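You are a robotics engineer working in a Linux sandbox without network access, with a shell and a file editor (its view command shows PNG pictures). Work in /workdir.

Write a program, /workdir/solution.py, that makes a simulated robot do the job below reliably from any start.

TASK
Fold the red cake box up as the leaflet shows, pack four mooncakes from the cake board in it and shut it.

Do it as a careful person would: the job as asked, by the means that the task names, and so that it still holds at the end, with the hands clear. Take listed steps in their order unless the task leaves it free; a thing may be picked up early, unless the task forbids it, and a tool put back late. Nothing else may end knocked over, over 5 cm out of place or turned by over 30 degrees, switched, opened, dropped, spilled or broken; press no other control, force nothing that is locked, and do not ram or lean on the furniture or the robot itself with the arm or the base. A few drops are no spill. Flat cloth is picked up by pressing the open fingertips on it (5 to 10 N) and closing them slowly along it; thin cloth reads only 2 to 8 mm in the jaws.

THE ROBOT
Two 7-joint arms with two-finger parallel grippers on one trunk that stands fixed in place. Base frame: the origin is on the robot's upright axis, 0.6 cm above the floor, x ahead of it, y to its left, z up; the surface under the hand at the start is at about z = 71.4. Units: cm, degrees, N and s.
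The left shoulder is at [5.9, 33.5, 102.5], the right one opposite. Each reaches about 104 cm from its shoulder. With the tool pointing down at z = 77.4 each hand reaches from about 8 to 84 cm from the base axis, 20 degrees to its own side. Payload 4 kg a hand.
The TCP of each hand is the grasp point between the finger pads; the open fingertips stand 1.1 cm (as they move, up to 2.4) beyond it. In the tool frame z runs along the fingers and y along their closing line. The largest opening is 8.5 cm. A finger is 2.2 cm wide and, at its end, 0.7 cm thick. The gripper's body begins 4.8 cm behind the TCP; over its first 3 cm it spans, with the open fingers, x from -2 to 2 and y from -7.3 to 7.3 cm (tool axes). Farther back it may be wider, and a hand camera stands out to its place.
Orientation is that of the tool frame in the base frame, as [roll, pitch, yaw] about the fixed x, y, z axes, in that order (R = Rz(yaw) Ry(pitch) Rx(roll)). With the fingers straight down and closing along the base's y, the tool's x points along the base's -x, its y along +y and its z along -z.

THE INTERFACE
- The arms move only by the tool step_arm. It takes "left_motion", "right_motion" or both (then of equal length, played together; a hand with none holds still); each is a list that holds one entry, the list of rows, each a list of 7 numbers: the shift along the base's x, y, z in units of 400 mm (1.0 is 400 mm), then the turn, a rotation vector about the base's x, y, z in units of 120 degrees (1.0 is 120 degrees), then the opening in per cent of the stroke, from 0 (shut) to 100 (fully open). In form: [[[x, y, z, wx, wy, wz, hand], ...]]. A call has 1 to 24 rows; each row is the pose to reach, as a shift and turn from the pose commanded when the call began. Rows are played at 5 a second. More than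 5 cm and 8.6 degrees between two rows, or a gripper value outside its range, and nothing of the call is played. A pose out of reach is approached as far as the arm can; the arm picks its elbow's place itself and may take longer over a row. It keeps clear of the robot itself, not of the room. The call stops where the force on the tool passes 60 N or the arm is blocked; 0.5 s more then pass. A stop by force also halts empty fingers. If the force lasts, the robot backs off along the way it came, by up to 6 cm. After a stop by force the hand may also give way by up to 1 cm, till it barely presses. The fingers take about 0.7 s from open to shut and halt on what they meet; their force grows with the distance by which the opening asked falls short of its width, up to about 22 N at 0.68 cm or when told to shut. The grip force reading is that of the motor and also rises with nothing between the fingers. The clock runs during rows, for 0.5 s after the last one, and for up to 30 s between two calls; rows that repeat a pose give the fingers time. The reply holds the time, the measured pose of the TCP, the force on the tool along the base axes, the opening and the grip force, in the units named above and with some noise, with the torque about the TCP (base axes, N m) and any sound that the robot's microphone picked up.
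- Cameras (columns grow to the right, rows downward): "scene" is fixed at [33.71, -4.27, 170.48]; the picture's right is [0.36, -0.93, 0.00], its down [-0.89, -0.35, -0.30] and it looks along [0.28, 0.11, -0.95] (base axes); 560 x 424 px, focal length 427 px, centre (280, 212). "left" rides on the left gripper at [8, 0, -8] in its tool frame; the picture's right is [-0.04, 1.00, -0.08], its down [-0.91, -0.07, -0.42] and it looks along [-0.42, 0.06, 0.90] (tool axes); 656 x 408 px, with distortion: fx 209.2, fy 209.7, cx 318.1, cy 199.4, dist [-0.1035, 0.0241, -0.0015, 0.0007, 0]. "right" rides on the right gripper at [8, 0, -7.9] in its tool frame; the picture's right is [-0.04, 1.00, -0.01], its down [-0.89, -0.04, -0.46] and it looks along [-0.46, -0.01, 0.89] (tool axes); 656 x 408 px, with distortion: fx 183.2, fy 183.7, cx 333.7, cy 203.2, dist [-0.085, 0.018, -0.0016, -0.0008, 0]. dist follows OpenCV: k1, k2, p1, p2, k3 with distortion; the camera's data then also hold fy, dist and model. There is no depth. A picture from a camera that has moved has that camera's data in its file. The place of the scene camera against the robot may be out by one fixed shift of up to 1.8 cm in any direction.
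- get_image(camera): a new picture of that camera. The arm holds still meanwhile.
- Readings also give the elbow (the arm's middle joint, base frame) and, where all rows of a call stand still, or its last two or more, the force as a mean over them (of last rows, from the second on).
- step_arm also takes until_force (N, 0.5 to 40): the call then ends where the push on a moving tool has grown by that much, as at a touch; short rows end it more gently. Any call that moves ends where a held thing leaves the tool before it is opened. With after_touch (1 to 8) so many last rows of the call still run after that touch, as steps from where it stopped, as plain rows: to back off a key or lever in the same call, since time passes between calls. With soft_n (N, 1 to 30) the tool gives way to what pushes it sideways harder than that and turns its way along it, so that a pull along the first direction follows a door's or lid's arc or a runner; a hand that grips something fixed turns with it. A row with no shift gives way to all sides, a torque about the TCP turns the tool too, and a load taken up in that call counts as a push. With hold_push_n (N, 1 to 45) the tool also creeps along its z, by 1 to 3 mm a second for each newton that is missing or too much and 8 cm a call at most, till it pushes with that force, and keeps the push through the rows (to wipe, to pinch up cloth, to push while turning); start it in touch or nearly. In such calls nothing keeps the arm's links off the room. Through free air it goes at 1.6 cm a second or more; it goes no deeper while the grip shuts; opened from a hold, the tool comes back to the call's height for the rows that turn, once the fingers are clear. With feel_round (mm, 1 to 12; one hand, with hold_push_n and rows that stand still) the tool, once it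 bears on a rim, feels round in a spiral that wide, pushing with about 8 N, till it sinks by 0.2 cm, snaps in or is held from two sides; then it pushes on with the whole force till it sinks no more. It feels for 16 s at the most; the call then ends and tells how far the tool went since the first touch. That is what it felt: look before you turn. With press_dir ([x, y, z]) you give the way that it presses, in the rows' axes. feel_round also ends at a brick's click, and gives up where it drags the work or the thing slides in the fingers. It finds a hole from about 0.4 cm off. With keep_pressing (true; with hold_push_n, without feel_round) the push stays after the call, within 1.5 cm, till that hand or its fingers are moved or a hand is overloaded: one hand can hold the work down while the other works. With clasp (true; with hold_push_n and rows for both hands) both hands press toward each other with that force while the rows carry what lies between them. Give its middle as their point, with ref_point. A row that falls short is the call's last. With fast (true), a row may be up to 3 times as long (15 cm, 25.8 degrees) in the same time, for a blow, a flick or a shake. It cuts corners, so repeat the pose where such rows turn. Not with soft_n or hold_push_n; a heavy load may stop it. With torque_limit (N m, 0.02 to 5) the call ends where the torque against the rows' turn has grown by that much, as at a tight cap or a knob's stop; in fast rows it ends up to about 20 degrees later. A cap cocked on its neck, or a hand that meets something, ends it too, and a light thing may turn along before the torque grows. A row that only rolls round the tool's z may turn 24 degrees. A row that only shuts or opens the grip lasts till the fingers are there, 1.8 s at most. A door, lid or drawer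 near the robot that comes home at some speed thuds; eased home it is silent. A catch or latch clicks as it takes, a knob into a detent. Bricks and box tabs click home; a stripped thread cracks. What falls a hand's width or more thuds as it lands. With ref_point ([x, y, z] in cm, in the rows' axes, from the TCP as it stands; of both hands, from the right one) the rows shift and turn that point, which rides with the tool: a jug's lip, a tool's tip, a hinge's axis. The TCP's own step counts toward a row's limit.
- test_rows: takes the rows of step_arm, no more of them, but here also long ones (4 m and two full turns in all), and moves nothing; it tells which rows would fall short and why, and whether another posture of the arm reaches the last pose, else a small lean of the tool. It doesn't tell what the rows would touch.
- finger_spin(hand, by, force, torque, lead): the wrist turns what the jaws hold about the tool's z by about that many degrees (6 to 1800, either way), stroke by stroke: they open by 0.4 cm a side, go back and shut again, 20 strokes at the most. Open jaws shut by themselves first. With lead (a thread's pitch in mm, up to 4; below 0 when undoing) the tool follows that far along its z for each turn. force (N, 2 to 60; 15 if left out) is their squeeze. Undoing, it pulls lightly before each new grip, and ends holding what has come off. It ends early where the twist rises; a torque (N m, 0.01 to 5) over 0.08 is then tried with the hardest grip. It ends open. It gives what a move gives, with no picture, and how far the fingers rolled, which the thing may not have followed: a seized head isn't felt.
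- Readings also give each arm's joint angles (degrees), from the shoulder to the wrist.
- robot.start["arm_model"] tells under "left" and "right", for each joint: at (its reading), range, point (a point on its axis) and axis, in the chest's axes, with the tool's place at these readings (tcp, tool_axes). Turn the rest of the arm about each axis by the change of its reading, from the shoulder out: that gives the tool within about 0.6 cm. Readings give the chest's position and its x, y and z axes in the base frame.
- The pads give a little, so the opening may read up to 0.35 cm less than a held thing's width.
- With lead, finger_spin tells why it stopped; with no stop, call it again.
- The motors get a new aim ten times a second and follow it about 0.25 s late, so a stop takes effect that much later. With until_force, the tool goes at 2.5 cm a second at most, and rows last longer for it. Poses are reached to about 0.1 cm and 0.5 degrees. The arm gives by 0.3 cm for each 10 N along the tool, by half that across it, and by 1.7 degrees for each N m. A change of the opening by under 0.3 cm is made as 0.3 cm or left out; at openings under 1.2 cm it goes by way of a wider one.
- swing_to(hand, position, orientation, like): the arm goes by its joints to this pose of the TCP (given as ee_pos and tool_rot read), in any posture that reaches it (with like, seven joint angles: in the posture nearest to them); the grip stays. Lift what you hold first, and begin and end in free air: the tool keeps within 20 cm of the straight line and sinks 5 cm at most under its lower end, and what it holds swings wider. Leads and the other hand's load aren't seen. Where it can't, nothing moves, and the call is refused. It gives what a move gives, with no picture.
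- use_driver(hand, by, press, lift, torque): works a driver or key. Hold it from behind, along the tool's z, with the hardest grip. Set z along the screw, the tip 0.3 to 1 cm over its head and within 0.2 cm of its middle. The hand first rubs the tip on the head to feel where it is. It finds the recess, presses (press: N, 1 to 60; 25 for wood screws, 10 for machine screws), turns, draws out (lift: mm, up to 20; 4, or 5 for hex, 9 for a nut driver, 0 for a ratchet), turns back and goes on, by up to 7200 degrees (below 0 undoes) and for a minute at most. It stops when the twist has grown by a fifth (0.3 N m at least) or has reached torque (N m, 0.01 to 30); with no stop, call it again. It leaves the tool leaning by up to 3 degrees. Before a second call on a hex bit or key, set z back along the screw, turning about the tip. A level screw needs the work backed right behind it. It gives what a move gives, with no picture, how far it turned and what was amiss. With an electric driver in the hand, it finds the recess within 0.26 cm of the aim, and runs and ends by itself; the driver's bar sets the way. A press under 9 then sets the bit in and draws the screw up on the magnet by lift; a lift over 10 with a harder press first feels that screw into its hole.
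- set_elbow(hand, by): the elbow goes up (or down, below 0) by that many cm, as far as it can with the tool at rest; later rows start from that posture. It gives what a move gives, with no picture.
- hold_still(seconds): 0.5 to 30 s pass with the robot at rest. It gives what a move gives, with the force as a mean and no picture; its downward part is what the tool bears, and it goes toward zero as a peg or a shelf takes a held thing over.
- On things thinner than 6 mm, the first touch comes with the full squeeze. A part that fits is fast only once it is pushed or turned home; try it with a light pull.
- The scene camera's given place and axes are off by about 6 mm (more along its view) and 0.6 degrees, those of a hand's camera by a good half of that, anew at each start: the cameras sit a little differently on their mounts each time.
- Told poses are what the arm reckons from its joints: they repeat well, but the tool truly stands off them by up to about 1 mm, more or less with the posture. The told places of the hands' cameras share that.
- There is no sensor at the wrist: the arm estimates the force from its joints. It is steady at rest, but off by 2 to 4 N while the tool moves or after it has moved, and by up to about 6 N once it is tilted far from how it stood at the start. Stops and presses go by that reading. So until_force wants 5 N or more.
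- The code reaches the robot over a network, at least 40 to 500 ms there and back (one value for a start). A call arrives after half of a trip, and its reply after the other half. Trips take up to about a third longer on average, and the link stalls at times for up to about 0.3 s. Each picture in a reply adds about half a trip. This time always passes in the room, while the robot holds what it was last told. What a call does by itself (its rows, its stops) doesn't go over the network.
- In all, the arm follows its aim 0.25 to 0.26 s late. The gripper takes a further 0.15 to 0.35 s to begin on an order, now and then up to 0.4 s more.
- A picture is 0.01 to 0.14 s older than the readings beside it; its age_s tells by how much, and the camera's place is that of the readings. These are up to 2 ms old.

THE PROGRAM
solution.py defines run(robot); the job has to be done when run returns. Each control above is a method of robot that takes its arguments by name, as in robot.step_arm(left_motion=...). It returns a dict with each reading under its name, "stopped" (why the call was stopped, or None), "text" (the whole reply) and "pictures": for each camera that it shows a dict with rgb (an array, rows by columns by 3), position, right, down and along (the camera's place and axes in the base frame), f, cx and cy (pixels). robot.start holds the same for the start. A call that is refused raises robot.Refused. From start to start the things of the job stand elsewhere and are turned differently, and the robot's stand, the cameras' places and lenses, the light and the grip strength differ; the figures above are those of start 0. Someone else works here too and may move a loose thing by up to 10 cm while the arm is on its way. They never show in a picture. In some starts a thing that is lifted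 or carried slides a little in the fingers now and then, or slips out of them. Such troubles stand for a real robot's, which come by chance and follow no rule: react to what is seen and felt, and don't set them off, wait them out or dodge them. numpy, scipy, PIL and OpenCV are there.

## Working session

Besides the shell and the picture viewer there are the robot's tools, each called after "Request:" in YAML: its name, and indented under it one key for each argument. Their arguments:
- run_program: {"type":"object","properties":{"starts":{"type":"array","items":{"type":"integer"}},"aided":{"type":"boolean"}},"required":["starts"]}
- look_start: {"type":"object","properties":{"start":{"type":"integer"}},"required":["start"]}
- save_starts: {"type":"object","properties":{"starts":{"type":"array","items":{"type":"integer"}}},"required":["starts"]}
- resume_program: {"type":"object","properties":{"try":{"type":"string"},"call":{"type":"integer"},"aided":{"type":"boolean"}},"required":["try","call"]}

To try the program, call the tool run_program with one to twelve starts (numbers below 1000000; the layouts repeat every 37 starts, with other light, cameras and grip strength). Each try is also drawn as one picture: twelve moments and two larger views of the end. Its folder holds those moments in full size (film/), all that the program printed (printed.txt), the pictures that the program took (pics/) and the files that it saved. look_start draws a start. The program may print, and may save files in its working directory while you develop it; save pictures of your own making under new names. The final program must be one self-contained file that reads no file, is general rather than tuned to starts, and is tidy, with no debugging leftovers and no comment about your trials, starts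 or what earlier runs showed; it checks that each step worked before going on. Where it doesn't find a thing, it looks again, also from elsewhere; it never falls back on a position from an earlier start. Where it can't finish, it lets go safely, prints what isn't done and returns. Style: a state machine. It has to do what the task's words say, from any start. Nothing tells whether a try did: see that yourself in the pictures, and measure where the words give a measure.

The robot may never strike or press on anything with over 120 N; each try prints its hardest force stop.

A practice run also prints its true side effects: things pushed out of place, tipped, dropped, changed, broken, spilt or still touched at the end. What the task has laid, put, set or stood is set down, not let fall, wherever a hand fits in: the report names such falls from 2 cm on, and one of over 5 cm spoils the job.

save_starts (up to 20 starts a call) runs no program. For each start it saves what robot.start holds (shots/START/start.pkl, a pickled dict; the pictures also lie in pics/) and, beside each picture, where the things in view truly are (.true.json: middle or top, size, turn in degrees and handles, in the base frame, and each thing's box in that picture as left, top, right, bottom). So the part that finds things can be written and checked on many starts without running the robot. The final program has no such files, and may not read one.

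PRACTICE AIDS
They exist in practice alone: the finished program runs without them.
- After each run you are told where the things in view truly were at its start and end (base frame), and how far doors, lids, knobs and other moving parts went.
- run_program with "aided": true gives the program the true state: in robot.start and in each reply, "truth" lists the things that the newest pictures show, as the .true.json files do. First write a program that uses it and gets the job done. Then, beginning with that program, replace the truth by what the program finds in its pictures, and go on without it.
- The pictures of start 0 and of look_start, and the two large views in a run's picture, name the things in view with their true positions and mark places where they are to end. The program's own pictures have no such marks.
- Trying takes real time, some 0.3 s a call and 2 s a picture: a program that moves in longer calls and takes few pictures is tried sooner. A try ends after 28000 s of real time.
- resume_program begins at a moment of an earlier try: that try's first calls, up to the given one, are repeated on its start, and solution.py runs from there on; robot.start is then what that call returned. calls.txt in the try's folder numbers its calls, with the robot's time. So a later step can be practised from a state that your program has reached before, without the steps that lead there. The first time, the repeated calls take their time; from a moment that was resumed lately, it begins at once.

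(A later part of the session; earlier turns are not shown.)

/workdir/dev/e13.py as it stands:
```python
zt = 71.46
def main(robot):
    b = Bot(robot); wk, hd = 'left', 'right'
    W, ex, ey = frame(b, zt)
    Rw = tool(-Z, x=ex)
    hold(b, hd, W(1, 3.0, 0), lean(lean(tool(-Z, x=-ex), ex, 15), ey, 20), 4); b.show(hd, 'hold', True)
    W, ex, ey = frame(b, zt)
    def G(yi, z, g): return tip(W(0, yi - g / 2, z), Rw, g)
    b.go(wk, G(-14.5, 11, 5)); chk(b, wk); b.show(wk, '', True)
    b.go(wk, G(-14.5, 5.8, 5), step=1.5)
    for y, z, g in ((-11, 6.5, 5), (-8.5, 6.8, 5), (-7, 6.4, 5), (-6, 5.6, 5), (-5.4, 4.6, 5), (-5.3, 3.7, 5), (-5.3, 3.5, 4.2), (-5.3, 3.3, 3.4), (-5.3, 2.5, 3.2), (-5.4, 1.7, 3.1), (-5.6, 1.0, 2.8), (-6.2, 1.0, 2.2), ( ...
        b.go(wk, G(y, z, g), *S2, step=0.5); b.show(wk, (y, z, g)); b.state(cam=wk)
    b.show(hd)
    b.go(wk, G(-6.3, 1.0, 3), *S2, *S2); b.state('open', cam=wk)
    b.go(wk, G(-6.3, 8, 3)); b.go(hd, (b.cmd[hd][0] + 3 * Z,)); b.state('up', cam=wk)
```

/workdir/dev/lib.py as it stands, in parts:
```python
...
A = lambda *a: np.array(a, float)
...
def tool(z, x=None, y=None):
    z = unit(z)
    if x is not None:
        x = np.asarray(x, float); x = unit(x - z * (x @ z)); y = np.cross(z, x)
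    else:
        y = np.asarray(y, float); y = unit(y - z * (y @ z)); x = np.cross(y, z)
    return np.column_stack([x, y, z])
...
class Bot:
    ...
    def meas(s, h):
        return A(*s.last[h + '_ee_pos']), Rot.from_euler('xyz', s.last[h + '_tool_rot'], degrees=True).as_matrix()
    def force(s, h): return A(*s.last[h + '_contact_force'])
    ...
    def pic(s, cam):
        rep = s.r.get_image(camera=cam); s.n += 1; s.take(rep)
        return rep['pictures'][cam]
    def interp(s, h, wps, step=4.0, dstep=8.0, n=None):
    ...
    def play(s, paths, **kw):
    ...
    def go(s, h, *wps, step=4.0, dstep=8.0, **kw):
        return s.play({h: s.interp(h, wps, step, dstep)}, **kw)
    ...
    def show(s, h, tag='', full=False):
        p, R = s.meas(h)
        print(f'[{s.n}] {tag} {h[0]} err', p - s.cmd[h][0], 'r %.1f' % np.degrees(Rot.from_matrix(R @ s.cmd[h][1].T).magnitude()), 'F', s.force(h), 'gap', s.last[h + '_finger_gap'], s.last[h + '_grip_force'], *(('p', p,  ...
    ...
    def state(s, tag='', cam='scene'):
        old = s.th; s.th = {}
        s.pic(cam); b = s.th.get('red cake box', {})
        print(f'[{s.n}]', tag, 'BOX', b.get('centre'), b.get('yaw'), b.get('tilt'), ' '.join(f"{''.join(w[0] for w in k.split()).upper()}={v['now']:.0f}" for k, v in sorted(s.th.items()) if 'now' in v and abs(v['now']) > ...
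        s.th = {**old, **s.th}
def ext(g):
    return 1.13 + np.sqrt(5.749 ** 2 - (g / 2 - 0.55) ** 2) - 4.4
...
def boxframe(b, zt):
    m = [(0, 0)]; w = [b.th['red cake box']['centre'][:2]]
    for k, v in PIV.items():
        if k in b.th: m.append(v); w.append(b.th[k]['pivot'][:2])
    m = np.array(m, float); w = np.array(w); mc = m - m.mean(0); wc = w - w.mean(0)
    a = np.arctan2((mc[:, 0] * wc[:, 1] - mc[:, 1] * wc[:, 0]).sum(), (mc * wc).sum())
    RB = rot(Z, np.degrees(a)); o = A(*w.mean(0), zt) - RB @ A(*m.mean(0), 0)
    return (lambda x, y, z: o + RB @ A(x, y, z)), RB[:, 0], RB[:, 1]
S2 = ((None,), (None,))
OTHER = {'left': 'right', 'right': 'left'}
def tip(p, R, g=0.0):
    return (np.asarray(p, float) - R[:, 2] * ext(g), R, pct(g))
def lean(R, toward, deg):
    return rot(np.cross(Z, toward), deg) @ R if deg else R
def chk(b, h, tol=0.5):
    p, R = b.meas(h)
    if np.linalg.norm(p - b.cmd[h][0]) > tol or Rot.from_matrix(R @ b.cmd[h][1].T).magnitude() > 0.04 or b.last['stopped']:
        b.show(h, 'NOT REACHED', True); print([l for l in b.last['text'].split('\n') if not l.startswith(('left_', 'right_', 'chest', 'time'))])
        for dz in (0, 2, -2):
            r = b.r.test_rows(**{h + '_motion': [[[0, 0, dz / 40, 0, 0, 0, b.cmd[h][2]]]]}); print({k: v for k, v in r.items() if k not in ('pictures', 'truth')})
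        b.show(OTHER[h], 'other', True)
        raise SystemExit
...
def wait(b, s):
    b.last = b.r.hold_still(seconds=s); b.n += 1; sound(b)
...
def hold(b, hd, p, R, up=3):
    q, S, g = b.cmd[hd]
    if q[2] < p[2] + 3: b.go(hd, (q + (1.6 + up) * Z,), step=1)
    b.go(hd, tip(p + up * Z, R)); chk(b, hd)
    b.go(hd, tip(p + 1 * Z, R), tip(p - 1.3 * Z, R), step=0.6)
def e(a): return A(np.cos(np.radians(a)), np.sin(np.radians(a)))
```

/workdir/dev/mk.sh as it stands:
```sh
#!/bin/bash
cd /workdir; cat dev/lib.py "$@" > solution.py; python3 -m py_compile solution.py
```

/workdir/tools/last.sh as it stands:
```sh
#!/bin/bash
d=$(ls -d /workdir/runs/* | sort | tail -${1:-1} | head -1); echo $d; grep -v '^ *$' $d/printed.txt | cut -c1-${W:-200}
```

```bash
cd /workdir && python3 - <<'EOF'
s=open('dev/e13.py').read()
s=s.replace("def G(yi, z, g): return tip(W(0, yi - g / 2, z), Rw, g)","""def G(yi, z, g, t=0):
        R = lean(Rw, -ey, t); return tip(W(0, yi, z) + R[:, 1] * g / 2, R, g)""")
s=s.replace("G(-14.5, 11, 5)","G(-14.5, 11, 3, 20)").replace("G(-14.5, 5.8, 5)","G(-14.5, 5.8, 3, 20)")
i=s.index("    for y, z, g in"); j=s.index("    b.show(hd)\n")
s=s[:i]+"""    b.go(wk, G(-11, 6.5, 3, 20), G(-8.5, 6.6, 3, 20), G(-7, 6.3, 3, 20), step=0.6)
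    for a in ((-6.2, 5.7, 3, 20), (-6, 5.0, 2.8, 15), (-5.9, 4.3, 2.6, 10), (-5.8, 3.6, 2.6, 5), (-5.7, 2.8, 2.6, 0), (-5.7, 2, 2.6, 0), (-5.8, 1.0, 2.6), (-6.4, 1.0, 2.0), (-6.9, 1.0, 1.5), (-7.3, 1.0, 1.0), (-7.8, 1.0, 0)):
        b.go(wk, G(*a), *S2, step=0.5); b.show(wk, a); b.state(cam=wk)
        if (b.meas(wk)[0] - b.cmd[wk][0])[2] > 1.2: return
"""+s[j:]
open('dev/e13.py','w').write(s)
EOF
dev/mk.sh dev/e13.py
```

```text
(no output)
```

Request:
resume_program:
  try: "022_start33"
  call: 115
  aided: true

```text
start 33: the program ran to its end; ended at 233 s after 15 calls; force stops 0; side effects: cake box is still touched; cake box front is still touched; cake box roll is still touched; cake box inner is still touched; picture: runs/024_start33/film.png
truly, at the start (base frame, cm): red cake box middle [48.4, 5.7, 71.7], turned -88.0 degrees; mooncake middle [49.7, -16.3, 74.1], turned 116.0 degrees; red cake box inside top [48.5, 5.7, 71.8], turned -88.0 degrees; mooncake middle [58.5, -15.6, 74.1], turned -158.0 degrees; mooncake middle [49.7, -29.2, 74.1], turned 38.0 degrees; mooncake middle [56.2, -25.2, 74.1], turned -35.0 degrees; red cake box left side middle [48.1, 15.5, 71.7], turned to 0.0 degrees (shut 90.0, open 0.0); red cake box left front ear middle [37.6, 15.2, 71.7], turned to -0.0 degrees (shut 90.0, open 0.0); red cake box front wall middle [38.0, 5.4, 71.7], turned to -0.0 degrees (shut 90.0, open 0.0); cake board middle [53.7, -22.5, 72.1], turned 101.0 degrees; red cake box wall top middle [35.6, 5.3, 71.7], turned to -0.0 degrees (shut 90.0, open 0.0); red cake box inner wall middle [33.1, 5.3, 71.7], turned to 0.0 degrees (shut 90.0, open 0.0); red cake box left back ear middle [58.4, 15.7, 71.7], turned to 0.0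 degrees (shut 90.0, open 0.0); red cake box back wall middle [58.7, 6.0, 71.7], turned to -0.0 degrees (shut 90.0, open 0.0); red cake box right side middle [48.6, -4.1, 71.7], turned to 0.0 degrees (shut 90.0, open 0.0); red cake box right front ear middle [38.1, -4.4, 71.7], turned to -0.0 degrees (shut 90.0, open 0.0)
truly, at the end (base frame, cm): red cake box middle [49.2, 5.8, 71.7], turned -89.0 degrees; mooncake middle [49.7, -16.3, 74.1], turned 116.0 degrees; red cake box inside top [49.3, 5.8, 71.8], turned -89.0 degrees; mooncake middle [58.5, -15.6, 74.1], turned -158.0 degrees; red cake box wall top middle [41.3, 5.6, 76.3], turned to 11.5 degrees (shut 90.0, open 0.0); red cake box inner wall middle [43.4, 5.7, 76.4], turned to 83.2 degrees (shut 90.0, open 0.0); red cake box front wall middle [41.1, 5.6, 73.8], turned to 92.3 degrees (shut 90.0, open 0.0); red cake box right back ear middle [57.7, 0.2, 74.2], turned to 74.4 degrees (shut 90.0, open 0.0); red cake box left front ear middle [41.7, 11.1, 74.3], turned to 100.2 degrees (shut 90.0, open 0.0); red cake box right front ear middle [41.9, 0.2, 74.3], turned to 100.1 degrees (shut 90.0, open 0.0); red cake box back wall middle [59.5, 6.0, 71.7], turned to 0.0 degrees (shut 90.0, open 0.0); red cake box right side middle [49.3, -2.3, 73.8], turned to 78.4 degrees (shut 90.0, open 0.0); red cake box left back ear middle [57.3, 11.7, 74.2], turned to 79.2 degrees (shut 90.0, open 0.0); red cake box left side middle [49.0, 13.9, 73.8], turned to 78.4 degrees (shut 90.0, open 0.0); red cake box lid middle [69.3, 6.2, 71.7], turned to -0.0 degrees (shut 90.0, open 0.0); red cake box right lid wing middle [69.7, -2.6, 71.7], turned to 0.0 degrees (shut 90.0, open 0.0)
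truly, parts that move: red cake box left side turns from 90 (shut) to 0 (open) degrees: 0 at the start, 0 to 78.4 on the way, 78.4 at the end; red cake box left front ear turns from 90 (shut) to 0 (open) degrees: -0 at the start, -0 to 100.2 on the way, 100.2 at the end; red cake box front wall turns from 90 (shut) to 0 (open) degrees: -0 at the start, -0 to 92.4 on the way, 92.3 at the end; red cake box wall top turns from 90 (shut) to 0 (open) degrees: -0 at the start, -0 to 11.5 on the way, 11.5 at the end; red cake box inner wall turns from 90 (shut) to 0 (open) degrees: 0 at the start, 0 to 83.2 on the way, 83.2 at the end; red cake box left back ear turns from 90 (shut) to 0 (open) degrees: 0 at the start, 0 to 79.2 on the way, 79.2 at the end; red cake box back wall turns from 90 (shut) to 0 (open) degrees: -0 at the start, -0 to -0 on the way, 0 at the end; red cake box right side turns from 90 (shut) to 0 (open) degrees: 0 at the start, 0 to 78.4 on the way, 78.4 at the end
```

```bash
cd /workdir && W=900 tools/last.sh | sed 's/LBE=79 //; s/RBE=74 //'; tail -1 runs/024*/calls.txt
```

```text
/workdir/runs/024_start33
[1]  BOX [48.8, 5.6, 71.7] -89.0 0 FW=49 IW=45 LFE=79 LS=75 RFE=72 RS=70 WT=2
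[3] hold r err [0.2  0.14 1.83] r 0.1 F [-6.5 -4.8 27.6] gap 0.0 85.6 p [52.81  4.17 74.22] q [ 15  70 -32  58   7  67  56] el [44.21, -23.59, 117.41]
[4]  BOX [48.9, 5.7, 71.7] -89.0 0 FW=49 IW=45 LFE=79 LS=75 RFE=72 RS=70 WT=2
[5]  l err [-0.01  0.06 -0.02] r 0.3 F [-2.3 -1.6  1.2] gap 2.99 0.2 p [32.2   5.41 84.18] q [ 74  24  17 129  30  20   3] el [11.39, 16.51, 140.8]
[8] (-6.2, 5.7, 3, 20) l err [-0.01  0.09  0.17] r 0.4 F [-3.5  0.2  6.3] gap 2.99 0.2
[9]  BOX [49.0, 5.8, 71.7] -89.0 0 FW=91 IW=62 LFE=92 LS=75 RFE=99 RS=72 WT=7
[10] (-6, 5.0, 2.8, 15) l err [0.08 0.08 0.64] r 0.7 F [-4.2  2.1 14.8] gap 2.74 1.3
[11]  BOX [49.0, 5.8, 71.7] -89.0 0 FW=91 IW=68 LFE=93 LS=76 RFE=100 RS=73 WT=8
  call 12 stopped: stopped in row 4 (left hand): the held thing left the tool; the commanded pose is now the measured one
[12] (-5.9, 4.3, 2.6, 10) l err [0. 0. 0.] r 0.0 F [-2.6  0.8  8. ] gap 2.59 0.1
[13]  BOX [49.2, 5.8, 71.7] -89.0 0 FW=92 IW=72 LFE=95 LS=76 RFE=100 RS=75 WT=9
[14] (-5.8, 3.6, 2.6, 5) l err [0.43 0.07 1.24] r 1.0 F [-2.2  6.4 28.5] gap 2.63 5.8
[15]  BOX [49.2, 5.8, 71.7] -89.0 0 FW=92 IW=83 LFE=100 LS=78 RFE=100 RS=78 WT=12
130 232.9 s get_image
```

```bash
cd /workdir && cat > dev/e14.py <<'EOF'
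def main(robot):
    b = Bot(robot); sg = -1
    zt = b.th['red cake box']['centre'][2] - 0.18
    wk = 'left' if sg < 0 else 'right'; hd = OTHER[wk]
    W, ex, ey = boxframe(b, zt)
    H, U = W(sg * 7.65, 0, 0), sg * ex
    Rw = tool(-Z, x=-U)
    Rh = lean(tool(-Z, x=-ey), -U, 25)
    def P(u, z, t=0):
        R = lean(Rw, U, t); return tip(H + u * U + z * Z - 1.1 * R[:, 0], R)
    def corner():
        p, R = b.meas(wk); c = p + R[:, 2] * ext(0) + 1.1 * R[:, 0] - H; return A(c @ U, c[2])
    def arc(th): return P(*(A(0, .15) + 3.6 * e(th) - .15 * e(th + 90)), np.interp(th, [50, 95], [0, 20]))
    b.play({wk: b.interp(wk, [P(7, 9)], n=20), hd: b.interp(hd, [tip(W(0, 0, 9), Rh)], n=20)}); chk(b, wk); chk(b, hd)
    hold(b, hd, W(0, 0, 0), Rh)
    b.go(wk, P(5, 1)); chk(b, wk); b.go(wk, P(5, -0.25), step=0.5); H[2] += corner()[1]
    b.go(wk, P(5, 0.0), P(4.35 - 1.2, 0), (None,), step=0.5); c = corner(); b.show(wk, c)
    def arc1(th): return P(*(A(c[0] - 4.35, 0.15) + 4.35 * e(th) - 0.15 * e(th + 90) + A(0.08, 0.05) * (min(th / 8, 4) * e(th + 90) - 14 * e(th))))
    b.go(wk, *[arc1(t) for t in range(0, 51, 5)], *S2, step=0.5); b.show(wk, corner()); b.state('lift', cam=wk)
    b.go(wk, P(5.5, 3), P(5.5, 0.2), step=0.7); b.state('rest', cam=wk)
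    b.go(wk, P(4.0, 0.3), *[arc(t) for t in range(15, 136, 10)], step=0.7)
    for top in (135, 152, 165):
        b.go(wk, *[arc(t) for t in np.linspace(90, top, 8)], step=0.7); wait(b, 6); b.show(wk, top); b.state('', cam=wk)
        b.go(wk, arc(110), arc(85), arc(60), step=1.5); b.state('released', cam=wk)
    b.go(wk, P(7, 9)); b.go(hd, tip(W(0, 0, 15), Rh))
EOF
dev/mk.sh dev/e14.py
```

```text
(no output)
```

Request:
run_program:
  starts: [3,6,25,35]
  aided: true

```text
start 3: the program ran to its end; ended at 60 s after 28 calls; force stops 0; side effects: none; picture: runs/025_start3/film.png
truly, at the start (base frame, cm): red cake box middle [48.3, 9.9, 71.8], turned -78.0 degrees; mooncake middle [59.0, -23.4, 74.0], turned 123.0 degrees; red cake box inside top [48.4, 10.0, 71.9], turned -78.0 degrees; mooncake middle [64.5, -17.4, 74.0], turned -84.0 degrees; mooncake middle [56.7, -10.2, 74.0], turned 100.0 degrees; mooncake middle [55.2, -17.3, 74.0], turned 57.0 degrees; red cake box left back ear middle [56.2, 21.6, 71.8], turned to 0.0 degrees (shut 90.0, open 0.0); red cake box left lid wing middle [66.4, 22.8, 71.8], turned to 0.0 degrees (shut 90.0, open 0.0); red cake box back wall middle [58.3, 12.1, 71.8], turned to -0.0 degrees (shut 90.0, open 0.0); red cake box left side middle [46.2, 19.5, 71.8], turned to 0.0 degrees (shut 90.0, open 0.0); red cake box lid middle [67.9, 14.1, 71.8], turned to 0.0 degrees (shut 90.0, open 0.0); red cake box lid flap middle [77.1, 16.1, 71.8], turned to 0.0 degrees (shut 90.0, open 0.0); cake board middle [59.6, -17.2, 72.2], turned 54.0 degrees; red cake box right back ear middle [60.3, 2.5, 71.8], turned to 0.0 degrees (shut 90.0, open 0.0); red cake box right lid wing middle [70.1, 5.5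, 71.8], turned to 0.0 degrees (shut 90.0, open 0.0); red cake box left front ear middle [35.9, 17.3, 71.8], turned to -0.0 degrees (shut 90.0, open 0.0)
truly, at the end (base frame, cm): red cake box middle [48.4, 10.0, 71.8], turned -78.0 degrees; mooncake middle [59.0, -23.4, 74.0], turned 123.0 degrees; red cake box inside top [48.5, 10.0, 71.9], turned -78.0 degrees; mooncake middle [64.5, -17.4, 74.0], turned -84.0 degrees; mooncake middle [56.7, -10.2, 74.0], turned 100.0 degrees; mooncake middle [55.2, -17.3, 74.0], turned 57.0 degrees; red cake box left side middle [46.8, 17.3, 73.9], turned to 94.2 degrees (shut 90.0, open 0.0); red cake box left front ear middle [36.7, 16.9, 74.0], turned to -39.7 degrees (shut 90.0, open 0.0); red cake box left back ear middle [55.9, 20.9, 74.0], turned to -39.8 degrees (shut 90.0, open 0.0); red cake box right side middle [50.4, 0.4, 71.8], turned to 0.0 degrees (shut 90.0, open 0.0); red cake box front wall middle [38.3, 7.8, 71.8], turned to -0.0 degrees (shut 90.0, open 0.0); red cake box back wall middle [58.5, 12.2, 71.8], turned to 0.0 degrees (shut 90.0, open 0.0); red cake box wall top middle [35.8, 7.3, 71.8], turned to -0.0 degrees (shut 90.0, open 0.0); red cake box right back ear middle [60.4, 2.6, 71.8], turned to 0.0 degrees (shut 90.0, open 0.0); red cake box right front ear middle [40.1, -1.8, 71.8], turned to -0.0 degrees (shut 90.0, open 0.0); red cake box inner wall middle [33.4, 6.8, 71.8], turned to 0.0 degrees (shut 90.0, open 0.0)
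truly, parts that move: red cake box left back ear turns from 90 (shut) to 0 (open) degrees: 0 at the start, -72.4 to 0 on the way, -39.8 at the end; red cake box left lid wing turns from 90 (shut) to 0 (open) degrees: 0 at the start, 0 to 0 on the way, 0 at the end; red cake box back wall turns from 90 (shut) to 0 (open) degrees: -0 at the start, -0 to -0 on the way, 0 at the end; red cake box left side turns from 90 (shut) to 0 (open) degrees: 0 at the start, 0 to 158.7 on the way, 94.2 at the end; red cake box lid turns from 90 (shut) to 0 (open) degrees: 0 at the start, 0 to 0 on the way, 0 at the end; red cake box lid flap turns from 90 (shut) to 0 (open) degrees: 0 at the start, 0 to 0 on the way, 0 at the end; red cake box right back ear turns from 90 (shut) to 0 (open) degrees: 0 at the start, 0 to 0 on the way, 0 at the end; red cake box right lid wing turns from 90 (shut) to 0 (open) degrees: 0 at the start, 0 to 0 on the way, 0 at the end

start 6: the program ran to its end; ended at 64 s after 28 calls; force stops 0; side effects: none; picture: runs/025_start6/film.png
truly, at the start (base frame, cm): red cake box middle [41.6, 7.5, 73.0], turned -85.0 degrees; mooncake middle [47.8, -14.3, 75.3], turned -154.0 degrees; red cake box inside top [41.7, 7.5, 73.2], turned -85.0 degrees; mooncake middle [45.4, -22.1, 75.3], turned 77.0 degrees; mooncake middle [54.1, -25.5, 75.3], turned -159.0 degrees; mooncake middle [56.1, -18.9, 75.3], turned -130.0 degrees; red cake box back wall middle [51.9, 8.4, 73.0], turned to -0.0 degrees (shut 90.0, open 0.0); red cake box left back ear middle [51.0, 18.1, 73.0], turned to 0.0 degrees (shut 90.0, open 0.0); red cake box lid middle [61.6, 9.2, 73.0], turned to 0.0 degrees (shut 90.0, open 0.0); red cake box left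 lid wing middle [61.2, 18.0, 73.0], turned to 0.0 degrees (shut 90.0, open 0.0); red cake box left side middle [40.8, 17.3, 73.0], turned to 0.0 degrees (shut 90.0, open 0.0); cake board middle [51.4, -20.3, 73.5], turned -97.0 degrees; red cake box right back ear middle [52.6, -1.4, 73.0], turned to 0.0 degrees (shut 90.0, open 0.0); red cake box right lid wing middle [62.7, 0.4, 73.0], turned to 0.0 degrees (shut 90.0, open 0.0); red cake box right side middle [42.4, -2.3, 73.0], turned to 0.0 degrees (shut 90.0, open 0.0); red cake box lid flap middle [70.9, 10.0, 73.0], turned to 0.0 degrees (shut 90.0, open 0.0)
truly, at the end (base frame, cm): red cake box middle [41.7, 7.6, 73.0], turned -85.0 degrees; mooncake middle [47.8, -14.3, 75.3], turned -154.0 degrees; red cake box inside top [41.8, 7.6, 73.2], turned -85.0 degrees; mooncake middle [45.4, -22.1, 75.3], turned 77.0 degrees; mooncake middle [54.1, -25.5, 75.3], turned -159.0 degrees; mooncake middle [56.1, -18.9, 75.3], turned -130.0 degrees; red cake box left side middle [40.8, 17.3, 73.1], turned to 3.0 degrees (shut 90.0, open 0.0); red cake box left back ear middle [51.0, 18.2, 73.1], turned to 0.0 degrees (shut 90.0, open 0.0); red cake box left front ear middle [30.3, 16.4, 73.1], turned to 0.0 degrees (shut 90.0, open 0.0); red cake box right side middle [42.6, -2.2, 73.0], turned to 0.0 degrees (shut 90.0, open 0.0); red cake box front wall middle [31.4, 6.6, 73.0], turned to 0.0 degrees (shut 90.0, open 0.0); red cake box back wall middle [52.0, 8.5, 73.0], turned to -0.0 degrees (shut 90.0, open 0.0); red cake box wall top middle [28.9, 6.4, 73.0], turned to -0.0 degrees (shut 90.0, open 0.0); red cake box right back ear middle [52.8, -1.3, 73.0], turned to 0.0 degrees (shut 90.0, open 0.0); red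 cake box right front ear middle [32.1, -3.1, 73.0], turned to 0.0 degrees (shut 90.0, open 0.0); red cake box inner wall middle [26.5, 6.2, 73.0], turned to -0.0 degrees (shut 90.0, open 0.0)
truly, parts that move: red cake box back wall turns from 90 (shut) to 0 (open) degrees: -0 at the start, -0 to -0 on the way, -0 at the end; red cake box left back ear turns from 90 (shut) to 0 (open) degrees: 0 at the start, 0 to 0 on the way, 0 at the end; red cake box lid turns from 90 (shut) to 0 (open) degrees: 0 at the start, 0 to 0 on the way, 0 at the end; red cake box left lid wing turns from 90 (shut) to 0 (open) degrees: 0 at the start, 0 to 0 on the way, 0 at the end; red cake box left side turns from 90 (shut) to 0 (open) degrees: 0 at the start, 0 to 3 on the way, 3 at the end; red cake box right back ear turns from 90 (shut) to 0 (open) degrees: 0 at the start, 0 to 0 on the way, 0 at the end; red cake box right lid wing turns from 90 (shut) to 0 (open) degrees: 0 at the start, 0 to 0 on the way, 0 at the end; red cake box right side turns from 90 (shut) to 0 (open) degrees: 0 at the start, 0 to 0 on the way, 0 at the end

start 25: the program ran to its end; ended at 59 s after 28 calls; force stops 0; side effects: none; picture: runs/025_start25/film.png
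truly, at the start (base frame, cm): red cake box middle [51.5, 2.8, 73.0], turned -93.0 degrees; mooncake middle [48.3, -29.9, 75.3], turned 56.0 degrees; red cake box inside top [51.6, 2.8, 73.2], turned -93.0 degrees; mooncake middle [58.2, -24.0, 75.3], turned -143.0 degrees; mooncake middle [53.5, -19.5, 75.3], turned 38.0 degrees; mooncake middle [58.4, -32.4, 75.3], turned -10.0 degrees; red cake box front wall middle [41.1, 3.4, 73.0], turned to -0.0 degrees (shut 90.0, open 0.0); red cake box left front ear middle [41.5, 13.2, 73.0], turned to -0.0 degrees (shut 90.0, open 0.0); red cake box wall top middle [38.7, 3.5, 73.0], turned to 0.0 degrees (shut 90.0, open 0.0); red cake box left side middle [52.0, 12.6, 73.0], turned to 0.0 degrees (shut 90.0, open 0.0); red cake box inner wall middle [36.2, 3.7, 73.0], turned to 0.0 degrees (shut 90.0, open 0.0); red cake box right front ear middle [40.4, -6.4, 73.0], turned to -0.0 degrees (shut 90.0, open 0.0); red cake box right side middle [50.9, -7.0, 73.0], turned to 0.0 degrees (shut 90.0, open 0.0); red cake box back wall middle [61.8, 2.2, 73.0], turned to -0.0 degrees (shut 90.0, open 0.0); red cake box left back ear middle [62.3, 12.0, 73.0], turned to 0.0 degrees (shut 90.0, open 0.0); cake board middle [55.5, -25.5, 73.5], turned 78.0 degrees
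truly, at the end (base frame, cm): red cake box middle [51.6, 2.8, 73.0], turned -93.0 degrees; mooncake middle [48.3, -29.9, 75.3], turned 56.0 degrees; red cake box inside top [51.7, 2.7, 73.2], turned -93.0 degrees; mooncake middle [58.2, -24.0, 75.3], turned -143.0 degrees; mooncake middle [53.5, -19.5, 75.3], turned 38.0 degrees; mooncake middle [58.4, -32.4, 75.3], turned -10.0 degrees; red cake box left side middle [52.0, 10.2, 75.2], turned to 93.7 degrees (shut 90.0, open 0.0); red cake box left front ear middle [42.1, 12.5, 75.3], turned to -38.3 degrees (shut 90.0, open 0.0); red cake box left back ear middle [61.8, 11.2, 75.3], turned to -38.3 degrees (shut 90.0, open 0.0); red cake box right side middle [51.0, -7.1, 73.0], turned to 0.0 degrees (shut 90.0, open 0.0); red cake box front wall middle [41.3, 3.3, 73.0], turned to 0.0 degrees (shut 90.0, open 0.0); red cake box back wall middle [61.9, 2.2, 73.0], turned to 0.0 degrees (shut 90.0, open 0.0); red cake box wall top middle [38.8, 3.5, 73.0], turned to -0.0 degrees (shut 90.0, open 0.0); red cake box right front ear middle [40.5, -6.4, 73.0], turned to 0.0 degrees (shut 90.0, open 0.0); red cake box right back ear middle [61.3, -7.6, 73.0], turned to 0.0 degrees (shut 90.0, open 0.0); red cake box inner wall middle [36.3, 3.6, 73.0], turned to -0.0 degrees (shut 90.0, open 0.0)
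truly, parts that move: red cake box front wall turns from 90 (shut) to 0 (open) degrees: -0 at the start, -0 to -0 on the way, 0 at the end; red cake box left front ear turns from 90 (shut) to 0 (open) degrees: -0 at the start, -70.3 to -0 on the way, -38.3 at the end; red cake box wall top turns from 90 (shut) to 0 (open) degrees: 0 at the start, 0 to 0 on the way, -0 at the end; red cake box left side turns from 90 (shut) to 0 (open) degrees: 0 at the start, 0 to 158.1 on the way, 93.7 at the end; red cake box inner wall turns from 90 (shut) to 0 (open) degrees: 0 at the start, 0 to 0 on the way, -0 at the end; red cake box right front ear turns from 90 (shut) to 0 (open) degrees: -0 at the start, -0 to -0 on the way, 0 at the end; red cake box right side turns from 90 (shut) to 0 (open) degrees: 0 at the start, 0 to 0 on the way, 0 at the end; red cake box back wall turns from 90 (shut) to 0 (open) degrees: -0 at the start, -0 to -0 on the way, 0 at the end

start 35: the program ran to its end; ended at 69 s after 28 calls; force stops 0; side effects: none; picture: runs/025_start35/film.png
truly, at the start (base frame, cm): red cake box middle [55.9, 13.0, 72.1], turned -87.0 degrees; mooncake middle [65.6, -8.8, 74.5], turned 91.0 degrees; red cake box inside top [56.0, 13.0, 72.2], turned -87.0 degrees; mooncake middle [78.0, -14.1, 74.5], turned -144.0 degrees; mooncake middle [74.3, -6.9, 74.5], turned -25.0 degrees; mooncake middle [71.5, -15.6, 74.5], turned -174.0 degrees; red cake box left side middle [55.4, 22.8, 72.1], turned to 0.0 degrees (shut 90.0, open 0.0); red cake box left front ear middle [44.8, 22.2, 72.1], turned to -0.0 degrees (shut 90.0, open 0.0); red cake box front wall middle [45.5, 12.4, 72.1], turned to -0.0 degrees (shut 90.0, open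 0.0); red cake box wall top middle [43.1, 12.3, 72.1], turned to 0.0 degrees (shut 90.0, open 0.0); red cake box inner wall middle [40.6, 12.2, 72.1], turned to 0.0 degrees (shut 90.0, open 0.0); red cake box left back ear middle [65.6, 23.3, 72.1], turned to 0.0 degrees (shut 90.0, open 0.0); red cake box back wall middle [66.2, 13.5, 72.1], turned to -0.0 degrees (shut 90.0, open 0.0); red cake box right side middle [56.4, 3.2, 72.1], turned to 0.0 degrees (shut 90.0, open 0.0); red cake box right front ear middle [45.9, 2.6, 72.1], turned to -0.0 degrees (shut 90.0, open 0.0); cake board middle [73.5, -10.6, 72.6], turned -165.0 degrees
truly, at the end (base frame, cm): red cake box middle [56.0, 13.1, 72.1], turned -87.0 degrees; mooncake middle [65.6, -8.8, 74.5], turned 91.0 degrees; red cake box inside top [56.2, 13.1, 72.3], turned -87.0 degrees; mooncake middle [78.0, -14.1, 74.5], turned -144.0 degrees; mooncake middle [74.3, -6.9, 74.5], turned -25.0 degrees; mooncake middle [71.5, -15.6, 74.5], turned -174.0 degrees; red cake box left side middle [55.4, 22.9, 72.1], turned to 0.1 degrees (shut 90.0, open 0.0); red cake box left back ear middle [65.7, 23.5, 72.1], turned to 0.0 degrees (shut 90.0, open 0.0); red cake box left front ear middle [44.9, 22.3, 72.1], turned to 0.0 degrees (shut 90.0, open 0.0); red cake box right side middle [56.6, 3.3, 72.1], turned to 0.0 degrees (shut 90.0, open 0.0); red cake box front wall middle [45.7, 12.5, 72.1], turned to 0.0 degrees (shut 90.0, open 0.0); red cake box back wall middle [66.3, 13.7, 72.1], turned to 0.0 degrees (shut 90.0, open 0.0); red cake box wall top middle [43.2, 12.4, 72.1], turned to -0.0 degrees (shut 90.0, open 0.0); red cake box right front ear middle [46.1, 2.7, 72.1], turned to -0.0 degrees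 (shut 90.0, open 0.0); red cake box right back ear middle [66.8, 4.0, 72.1], turned to 0.0 degrees (shut 90.0, open 0.0); red cake box inner wall middle [40.8, 12.2, 72.1], turned to -0.0 degrees (shut 90.0, open 0.0)
truly, parts that move: red cake box left side turns from 90 (shut) to 0 (open) degrees: 0 at the start, 0 to 0.1 on the way, 0.1 at the end; red cake box left front ear turns from 90 (shut) to 0 (open) degrees: -0 at the start, -0 to -0 on the way, 0 at the end; red cake box front wall turns from 90 (shut) to 0 (open) degrees: -0 at the start, -0 to -0 on the way, 0 at the end; red cake box wall top turns from 90 (shut) to 0 (open) degrees: 0 at the start, 0 to 0 on the way, -0 at the end; red cake box inner wall turns from 90 (shut) to 0 (open) degrees: 0 at the start, 0 to 0 on the way, -0 at the end; red cake box left back ear turns from 90 (shut) to 0 (open) degrees: 0 at the start, 0 to 0 on the way, 0 at the end; red cake box back wall turns from 90 (shut) to 0 (open) degrees: -0 at the start, -0 to -0 on the way, 0 at the end; red cake box right side turns from 90 (shut) to 0 (open) degrees: 0 at the start, 0 to 0 on the way, 0 at the end
```

```bash
cd /workdir && for i in 4 3 2 1; do tools/last.sh $i; done
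```

```text
/workdir/runs/025_start25
[6] [4.38 0.02] l err [0.04 1.18 0.04] r 1.2 F [ 1.  15.6  2.8] gap 0.0 20.2
[7] [2.97 3.2 ] l err [0.07 0.95 0.24] r 1.0 F [-0.1 14.9  6.1] gap 0.0 20.2
[8] lift BOX [51.5, 2.8, 73.0] -93.0 0 LS=48
[10] rest BOX [51.6, 2.8, 73.0] -93.0 0 LS=21
[13] 135 l err [-0.04  0.12  0.09] r 0.2 F [1.1 3.9 2.4] gap 0.0 19.7
[14]  BOX [51.6, 2.8, 73.0] -93.0 0 LS=133
[16] released BOX [51.6, 2.8, 73.0] -93.0 0 LS=78
[18] 152 l err [-0.01  0.26  0.35] r 0.2 F [-0.4  7.5  8.1] gap 0.0 19.9
[19]  BOX [51.6, 2.8, 73.0] -93.0 0 LBE=-26 LFE=-26 LS=145
[21] released BOX [51.6, 2.8, 73.0] -93.0 0 LBE=-10 LFE=-10 LS=86
[23] 165 l err [0.02 0.17 0.37] r 0.3 F [-0.4  6.1  7.6] gap 0.0 19.3
[24]  BOX [51.7, 2.8, 73.0] -93.0 0 LBE=-70 LFE=-70 LS=158
[26] released BOX [51.7, 2.8, 73.0] -93.0 0 LBE=-38 LFE=-38 LS=94
/workdir/runs/025_start3
[6] [4.31 0.05] l err [-0.3   1.07  0.07] r 1.3 F [-2.5 17.1  4.3] gap 0.0 80.8
[7] [2.89 3.29] l err [-0.27  0.91  0.33] r 1.1 F [-2.7 14.5  8.9] gap 0.0 80.9
[8] lift BOX [48.3, 9.9, 71.8] -78.0 0 LS=48
[10] rest BOX [48.3, 9.9, 71.8] -78.0 0 LS=21
[13] 135 l err [-0.02  0.08  0.1 ] r 0.3 F [-0.8  2.8  2.3] gap 0.0 80.5
[14]  BOX [48.3, 10.0, 71.8] -78.0 0 LS=133
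[16] released BOX [48.3, 10.0, 71.8] -78.0 0 LS=78
[18] 152 l err [-0.07  0.23  0.34] r 0.2 F [-3.3  5.3  6.4] gap 0.0 80.8
[19]  BOX [48.3, 10.0, 71.8] -78.0 0 LBE=-26 LFE=-26 LS=146
[21] released BOX [48.3, 10.0, 71.8] -78.0 0 LBE=-11 LFE=-11 LS=86
[23] 165 l err [-0.05  0.13  0.33] r 0.1 F [-2.7  6.4  9.4] gap 0.0 80.6
[24]  BOX [48.3, 10.0, 71.8] -78.0 0 LBE=-72 LFE=-72 LS=159
[26] released BOX [48.4, 10.0, 71.8] -78.0 0 LBE=-40 LFE=-40 LS=94
/workdir/runs/025_start35
[6] [4.27 0.07] l err [-0.15  1.08  0.09] r 1.0 F [-1.3 14.5  3. ] gap 0.0 43.8
[7] [1.86 3.06] l err [-0.03  0.    0.08] r 0.2 F [ 0.   1.2 -1.2] gap 0.0 43.3
[8] lift BOX [55.9, 13.0, 72.1] -87.0 0 
[10] rest BOX [55.9, 13.0, 72.1] -87.0 0 
[13] 135 l err [-0.01  0.07  0.02] r 0.1 F [-0.6  0.5  0.2] gap 0.0 43.5
[14]  BOX [55.9, 13.1, 72.1] -87.0 0 
[16] released BOX [56.0, 13.1, 72.1] -87.0 0 
[18] 152 l err [-0.01  0.02  0.06] r 0.2 F [-1.5 -0.2  0.8] gap 0.0 43.3
[19]  BOX [56.0, 13.1, 72.1] -87.0 0 
[21] released BOX [56.0, 13.1, 72.1] -87.0 0 
[23] 165 l err [0.06 0.02 0.03] r 0.2 F [-1.4  0.1  2. ] gap 0.0 43.1
[24]  BOX [56.0, 13.1, 72.1] -87.0 0 
[26] released BOX [56.0, 13.1, 72.1] -87.0 0 
/workdir/runs/025_start6
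[6] [4.28 0.01] l err [-0.15  1.07  0.03] r 1.3 F [-0.8 18.2  2.3] gap 0.0 40.4
[7] [1.9  3.02] l err [-0.01  0.02  0.04] r 0.2 F [-0.1  1.5 -1.7] gap 0.0 40.7
[8] lift BOX [41.6, 7.5, 73.0] -85.0 0 LS=2
[10] rest BOX [41.6, 7.5, 73.0] -85.0 0 LS=2
[13] 135 l err [-0.07 -0.01 -0.01] r 0.4 F [ 0.8  0.9 -1.3] gap 0.0 41.3
[14]  BOX [41.6, 7.6, 73.0] -85.0 0 LS=3
[16] released BOX [41.7, 7.6, 73.0] -85.0 0 LS=3
[18] 152 l err [-0.05  0.03  0.06] r 0.1 F [0.7 2.2 0.4] gap 0.0 41.3
[19]  BOX [41.7, 7.6, 73.0] -85.0 0 LS=3
[21] released BOX [41.7, 7.6, 73.0] -85.0 0 LS=3
[23] 165 l err [-0.05 -0.01  0.06] r 0.2 F [ 0.8  1.1 -0.3] gap 0.0 40.9
[24]  BOX [41.7, 7.6, 73.0] -85.0 0 LS=3
[26] released BOX [41.7, 7.6, 73.0] -85.0 0 LS=3
```

```bash
cd /workdir && cat > dev/e15.py <<'EOF'
def main(robot):
    b = Bot(robot); sg = -1
    zt = b.th['red cake box']['centre'][2] - 0.18
    wk = 'left' if sg < 0 else 'right'; hd = OTHER[wk]
    W, ex, ey = boxframe(b, zt)
    H, U = W(sg * 7.65, 0, 0), sg * ex
    Rx = tool(-Z, x=-U); Ry = tool(-Z, x=-ey)
    Rh = lean(tool(-Z, x=-ey), -U, 25)
    def PX(u, z, y=0): return tip(H + (u + 1.1) * U + z * Z + y * ey, Rx)
    def PB(u, z, y=0): return tip(H + (u + .5) * U + z * Z + y * ey, Ry)
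    def PP(u, z, y=0):
        R = lean(Ry, U, 10); n = R[:, 1] * np.sign(R[:, 1] @ U); return tip(H + u * U - n * 3 + (z + 0.07) * Z + y * ey, R, 6)
    def err(h=wk):
        d = b.meas(h)[0] - b.cmd[h][0]; f = b.force(h); return A(d @ U, d @ ey, d[2]), A(f @ U, f @ ey, f[2])
    b.play({wk: b.interp(wk, [PB(7, 9)], n=20), hd: b.interp(hd, [tip(W(2, 0, 9), Rh)], n=20)}); chk(b, wk); chk(b, hd)
    hold(b, hd, W(2, 0, -0.4), Rh); print(err(hd))
    for nm, P in (('back', PB), ('pad', PP), ('x', PX)):
        b.go(wk, P(5.3, 2), *S2); chk(b, wk); b.go(wk, P(5.3, -0.25), step=0.5); z = -0.25 + err()[0][2]; print(nm, 'table', z)
        b.go(wk, P(5.3, z - .03), P(4.35 - 1.0, z - .03), step=0.5); print(*err())
        for y in (1, 2, 3):
            b.go(wk, P(4.35 - 1.0, z - .03, y), step=0.3); print(*err())
        b.go(wk, P(5.3, z, 3), P(5.3, 2))
    b.go(wk, P(5.3, z), P(4.35 - 1.2, z), step=0.5)
    for dz in np.arange(0.2, 1.9, 0.2):
        b.go(wk, P(4.35 - 1.2 - dz * dz / 7, z + dz), step=0.5); b.pic(wk); print('%.1f' % dz, *err(), b.th['left side']['now'], 'slip %.2f' % (dz + err()[0][2] - 4.35 * np.sin(np.radians(b.th['left side']['now']))))
EOF
dev/mk.sh dev/e15.py
```

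```text
(no output)
```

Request:
run_program:
  starts: [35]
  aided: true

```text
start 35: the program ran to its end; ended at 66 s after 43 calls; force stops 0; side effects: cake box is still touched; cake box left side is still touched; picture: runs/026_start35/film.png
truly, at the start (base frame, cm): red cake box middle [55.9, 13.0, 72.1], turned -87.0 degrees; mooncake middle [65.6, -8.8, 74.5], turned 91.0 degrees; red cake box inside top [56.0, 13.0, 72.2], turned -87.0 degrees; mooncake middle [78.0, -14.1, 74.5], turned -144.0 degrees; mooncake middle [74.3, -6.9, 74.5], turned -25.0 degrees; mooncake middle [71.5, -15.6, 74.5], turned -174.0 degrees; red cake box left side middle [55.4, 22.8, 72.1], turned to 0.0 degrees (shut 90.0, open 0.0); red cake box left front ear middle [44.8, 22.2, 72.1], turned to -0.0 degrees (shut 90.0, open 0.0); red cake box front wall middle [45.5, 12.4, 72.1], turned to -0.0 degrees (shut 90.0, open 0.0); red cake box wall top middle [43.1, 12.3, 72.1], turned to 0.0 degrees (shut 90.0, open 0.0); red cake box inner wall middle [40.6, 12.2, 72.1], turned to 0.0 degrees (shut 90.0, open 0.0); red cake box left back ear middle [65.6, 23.3, 72.1], turned to 0.0 degrees (shut 90.0, open 0.0); red cake box back wall middle [66.2, 13.5, 72.1], turned to -0.0 degrees (shut 90.0, open 0.0); red cake box right side middle [56.4, 3.2, 72.1], turned to 0.0 degrees (shut 90.0, open 0.0); red cake box right front ear middle [45.9, 2.6, 72.1], turned to -0.0 degrees (shut 90.0, open 0.0); cake board middle [73.5, -10.6, 72.6], turned -165.0 degrees
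truly, at the end (base frame, cm): red cake box middle [56.5, 12.8, 72.1], turned -89.0 degrees; mooncake middle [65.6, -8.8, 74.5], turned 91.0 degrees; red cake box inside top [56.6, 12.8, 72.2], turned -89.0 degrees; mooncake middle [78.0, -14.1, 74.5], turned -144.0 degrees; mooncake middle [74.3, -6.9, 74.5], turned -25.0 degrees; mooncake middle [71.5, -15.6, 74.5], turned -174.0 degrees; red cake box left side middle [56.3, 22.5, 72.9], turned to 22.1 degrees (shut 90.0, open 0.0); red cake box right side middle [56.6, 3.0, 72.1], turned to 0.0 degrees (shut 90.0, open 0.0); red cake box left front ear middle [45.8, 22.3, 72.9], turned to 0.0 degrees (shut 90.0, open 0.0); red cake box back wall middle [66.8, 13.0, 72.1], turned to 0.0 degrees (shut 90.0, open 0.0); red cake box front wall middle [46.1, 12.6, 72.1], turned to 0.1 degrees (shut 90.0, open 0.0); red cake box left back ear middle [66.6, 22.6, 72.9], turned to 0.0 degrees (shut 90.0, open 0.0); red cake box right back ear middle [66.9, 3.2, 72.1], turned to 0.0 degrees (shut 90.0, open 0.0); red cake box right front ear middle [46.1, 2.8, 72.1], turned to 0.0 degrees (shut 90.0, open 0.0); red cake box wall top middle [43.6, 12.6, 72.1], turned to -0.0 degrees (shut 90.0, open 0.0); red cake box inner wall middle [41.2, 12.6, 72.1], turned to -0.0 degrees (shut 90.0, open 0.0)
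truly, parts that move: red cake box left side turns from 90 (shut) to 0 (open) degrees: 0 at the start, 0 to 22.1 on the way, 22.1 at the end; red cake box left front ear turns from 90 (shut) to 0 (open) degrees: -0 at the start, -0 to -0 on the way, 0 at the end; red cake box front wall turns from 90 (shut) to 0 (open) degrees: -0 at the start, -0 to 0.1 on the way, 0.1 at the end; red cake box wall top turns from 90 (shut) to 0 (open) degrees: 0 at the start, 0 to 0 on the way, -0 at the end; red cake box inner wall turns from 90 (shut) to 0 (open) degrees: 0 at the start, 0 to 0 on the way, -0 at the end; red cake box left back ear turns from 90 (shut) to 0 (open) degrees: 0 at the start, 0 to 0 on the way, 0 at the end; red cake box back wall turns from 90 (shut) to 0 (open) degrees: -0 at the start, -0 to -0 on the way, 0 at the end; red cake box right side turns from 90 (shut) to 0 (open) degrees: 0 at the start, 0 to 0 on the way, 0 at the end
```

```bash
cd /workdir && for i in 1; do tools/last.sh $i; done
```

```text
/workdir/runs/026_start35
(array([0.06, 0.04, 1.99]), array([ -9.57, -10.13,  32.2 ]))
back table -0.03263060139302354
[0.88 0.06 0.05] [13.97 -0.95  2.6 ]
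[ 0.83 -0.42  0.06] [11.85 -9.98  5.7 ]
[ 0.75 -0.41  0.07] [ 10.19 -10.67   5.7 ]
[ 0.72 -0.35  0.06] [ 9.37 -8.51  4.7 ]
pad table -0.002428418700233692
[ 0.63 -0.05 -0.02] [12.13 -0.25  2.4 ]
[ 0.63 -0.39 -0.02] [ 8.79 -7.04  2.9 ]
[ 0.6  -0.37 -0.03] [ 8.46 -8.26  3.7 ]
[ 0.58 -0.38 -0.01] [ 8.81 -9.24  4.9 ]
x table -0.022630601393032634
[ 0.78 -0.06  0.05] [12.09 -1.35  4.5 ]
[ 0.77 -0.56  0.05] [10.84 -9.83  7.6 ]
[ 0.71 -0.59  0.06] [ 11.29 -10.71   7.1 ]
[ 0.66 -0.46  0.05] [ 9.17 -8.42  6.1 ]
0.2 [ 0.94 -0.05 -0.18] [14.04 -0.45 -1.  ] 0.4 slip -0.01
0.4 [ 0.92 -0.04 -0.16] [12.96  1.1  -3.1 ] 3.1 slip 0.00
0.6 [ 0.95 -0.04 -0.21] [14.41  0.18 -3.  ] 5.4 slip -0.02
0.8 [ 0.97 -0.04 -0.23] [13.71  0.14 -3.2 ] 7.5 slip 0.00
1.0 [ 0.99 -0.04 -0.23] [12.83 -0.21 -3.7 ] 10.6 slip -0.03
1.2 [ 0.99 -0.06 -0.3 ] [13.   0.4 -3.9] 12.5 slip -0.04
1.4 [ 1.01 -0.04 -0.27] [13.1  0.3 -3.5] 15.5 slip -0.03
1.6 [ 1.04 -0.05 -0.26] [13.06  1.   -3.5 ] 18.7 slip -0.05
1.8 [ 1.07 -0.05 -0.24] [13.36  1.02 -3.2 ] 22.0 slip -0.07
```

```bash
cd /workdir && python3 - <<'EOF'
s=open('dev/e15.py').read()
i=s.index("    for nm, P in")
s=s[:i]+"""    P = PX
    b.go(wk, P(5.3, 2), *S2); chk(b, wk); b.go(wk, P(5.3, -0.25), step=0.5); z = -0.25 + err()[0][2]
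    for dz in (-0.2, 0.0, 0.08):
        for pre in (0.8, 1.2, 1.7):
            out = []
            for v in (0.12, 0.25, 0.5):
                b.go(wk, P(5.0, z + dz), P(4.35 - pre, z + dz), step=0.5); e0 = err()[0]
                b.go(wk, P(4.35 - pre - 0.17, z + 1.1), step=v); b.pic(wk); e1 = err()[0]; a = b.th['left side']['now']
                out.append('u%.2f z%.2f > %.2f a%.1f h%.2f' % (e0[0] - pre, e0[2] + dz, e1[0], a, 1.1 + e1[2] - 4.35 * np.sin(np.radians(a))))
                b.go(wk, P(5.0, z + 1.1), step=0.7)
            print(dz, pre, out)
"""
open('dev/e16.py','w').write(s)
EOF
dev/mk.sh dev/e16.py
```

```text
(no output)
```

Request:
run_program:
  starts: [35]
  aided: true

```text
start 35: the program ran to its end; ended at 194 s after 113 calls; force stops 0; side effects: cake box is still touched; picture: runs/027_start35/film.png
truly, at the start (base frame, cm): red cake box middle [55.9, 13.0, 72.1], turned -87.0 degrees; mooncake middle [65.6, -8.8, 74.5], turned 91.0 degrees; red cake box inside top [56.0, 13.0, 72.2], turned -87.0 degrees; mooncake middle [78.0, -14.1, 74.5], turned -144.0 degrees; mooncake middle [74.3, -6.9, 74.5], turned -25.0 degrees; mooncake middle [71.5, -15.6, 74.5], turned -174.0 degrees; red cake box left side middle [55.4, 22.8, 72.1], turned to 0.0 degrees (shut 90.0, open 0.0); red cake box left front ear middle [44.8, 22.2, 72.1], turned to -0.0 degrees (shut 90.0, open 0.0); red cake box front wall middle [45.5, 12.4, 72.1], turned to -0.0 degrees (shut 90.0, open 0.0); red cake box wall top middle [43.1, 12.3, 72.1], turned to 0.0 degrees (shut 90.0, open 0.0); red cake box inner wall middle [40.6, 12.2, 72.1], turned to 0.0 degrees (shut 90.0, open 0.0); red cake box left back ear middle [65.6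, 23.3, 72.1], turned to 0.0 degrees (shut 90.0, open 0.0); red cake box back wall middle [66.2, 13.5, 72.1], turned to -0.0 degrees (shut 90.0, open 0.0); red cake box right side middle [56.4, 3.2, 72.1], turned to 0.0 degrees (shut 90.0, open 0.0); red cake box right front ear middle [45.9, 2.6, 72.1], turned to -0.0 degrees (shut 90.0, open 0.0); cake board middle [73.5, -10.6, 72.6], turned -165.0 degrees
truly, at the end (base frame, cm): red cake box middle [56.3, 12.9, 72.1], turned -87.0 degrees; mooncake middle [65.6, -8.8, 74.5], turned 91.0 degrees; red cake box inside top [56.5, 12.9, 72.2], turned -87.0 degrees; mooncake middle [78.0, -14.1, 74.5], turned -144.0 degrees; mooncake middle [74.3, -6.9, 74.5], turned -25.0 degrees; mooncake middle [71.5, -15.6, 74.5], turned -174.0 degrees; red cake box left side middle [55.8, 22.7, 72.1], turned to -0.0 degrees (shut 90.0, open 0.0); red cake box right side middle [56.9, 3.1, 72.1], turned to 0.0 degrees (shut 90.0, open 0.0); red cake box back wall middle [66.7, 13.4, 72.1], turned to 0.0 degrees (shut 90.0, open 0.0); red cake box front wall middle [46.0, 12.3, 72.1], turned to 0.0 degrees (shut 90.0, open 0.0); red cake box left front ear middle [45.3, 22.1, 72.1], turned to 0.0 degrees (shut 90.0, open 0.0); red cake box left back ear middle [66.1, 23.2, 72.1], turned to 0.0 degrees (shut 90.0, open 0.0); red cake box right back ear middle [67.1, 3.7, 72.1], turned to 0.0 degrees (shut 90.0, open 0.0); red cake box right front ear middle [46.3, 2.5, 72.1], turned to -0.0 degrees (shut 90.0, open 0.0); red cake box wall top middle [43.5, 12.2, 72.1], turned to -0.0 degrees (shut 90.0, open 0.0); red cake box inner wall middle [41.1, 12.1, 72.1], turned to -0.0 degrees (shut 90.0, open 0.0)
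truly, parts that move: red cake box left side turns from 90 (shut) to 0 (open) degrees: 0 at the start, 0 to 12.9 on the way, -0 at the end; red cake box left front ear turns from 90 (shut) to 0 (open) degrees: -0 at the start, -0 to -0 on the way, 0 at the end; red cake box front wall turns from 90 (shut) to 0 (open) degrees: -0 at the start, -0 to -0 on the way, 0 at the end; red cake box wall top turns from 90 (shut) to 0 (open) degrees: 0 at the start, 0 to 0 on the way, -0 at the end; red cake box inner wall turns from 90 (shut) to 0 (open) degrees: 0 at the start, 0 to 0 on the way, -0 at the end; red cake box left back ear turns from 90 (shut) to 0 (open) degrees: 0 at the start, 0 to 0 on the way, 0 at the end; red cake box back wall turns from 90 (shut) to 0 (open) degrees: -0 at the start, -0 to -0 on the way, 0 at the end; red cake box right side turns from 90 (shut) to 0 (open) degrees: 0 at the start, 0 to 0 on the way, 0 at the end
```

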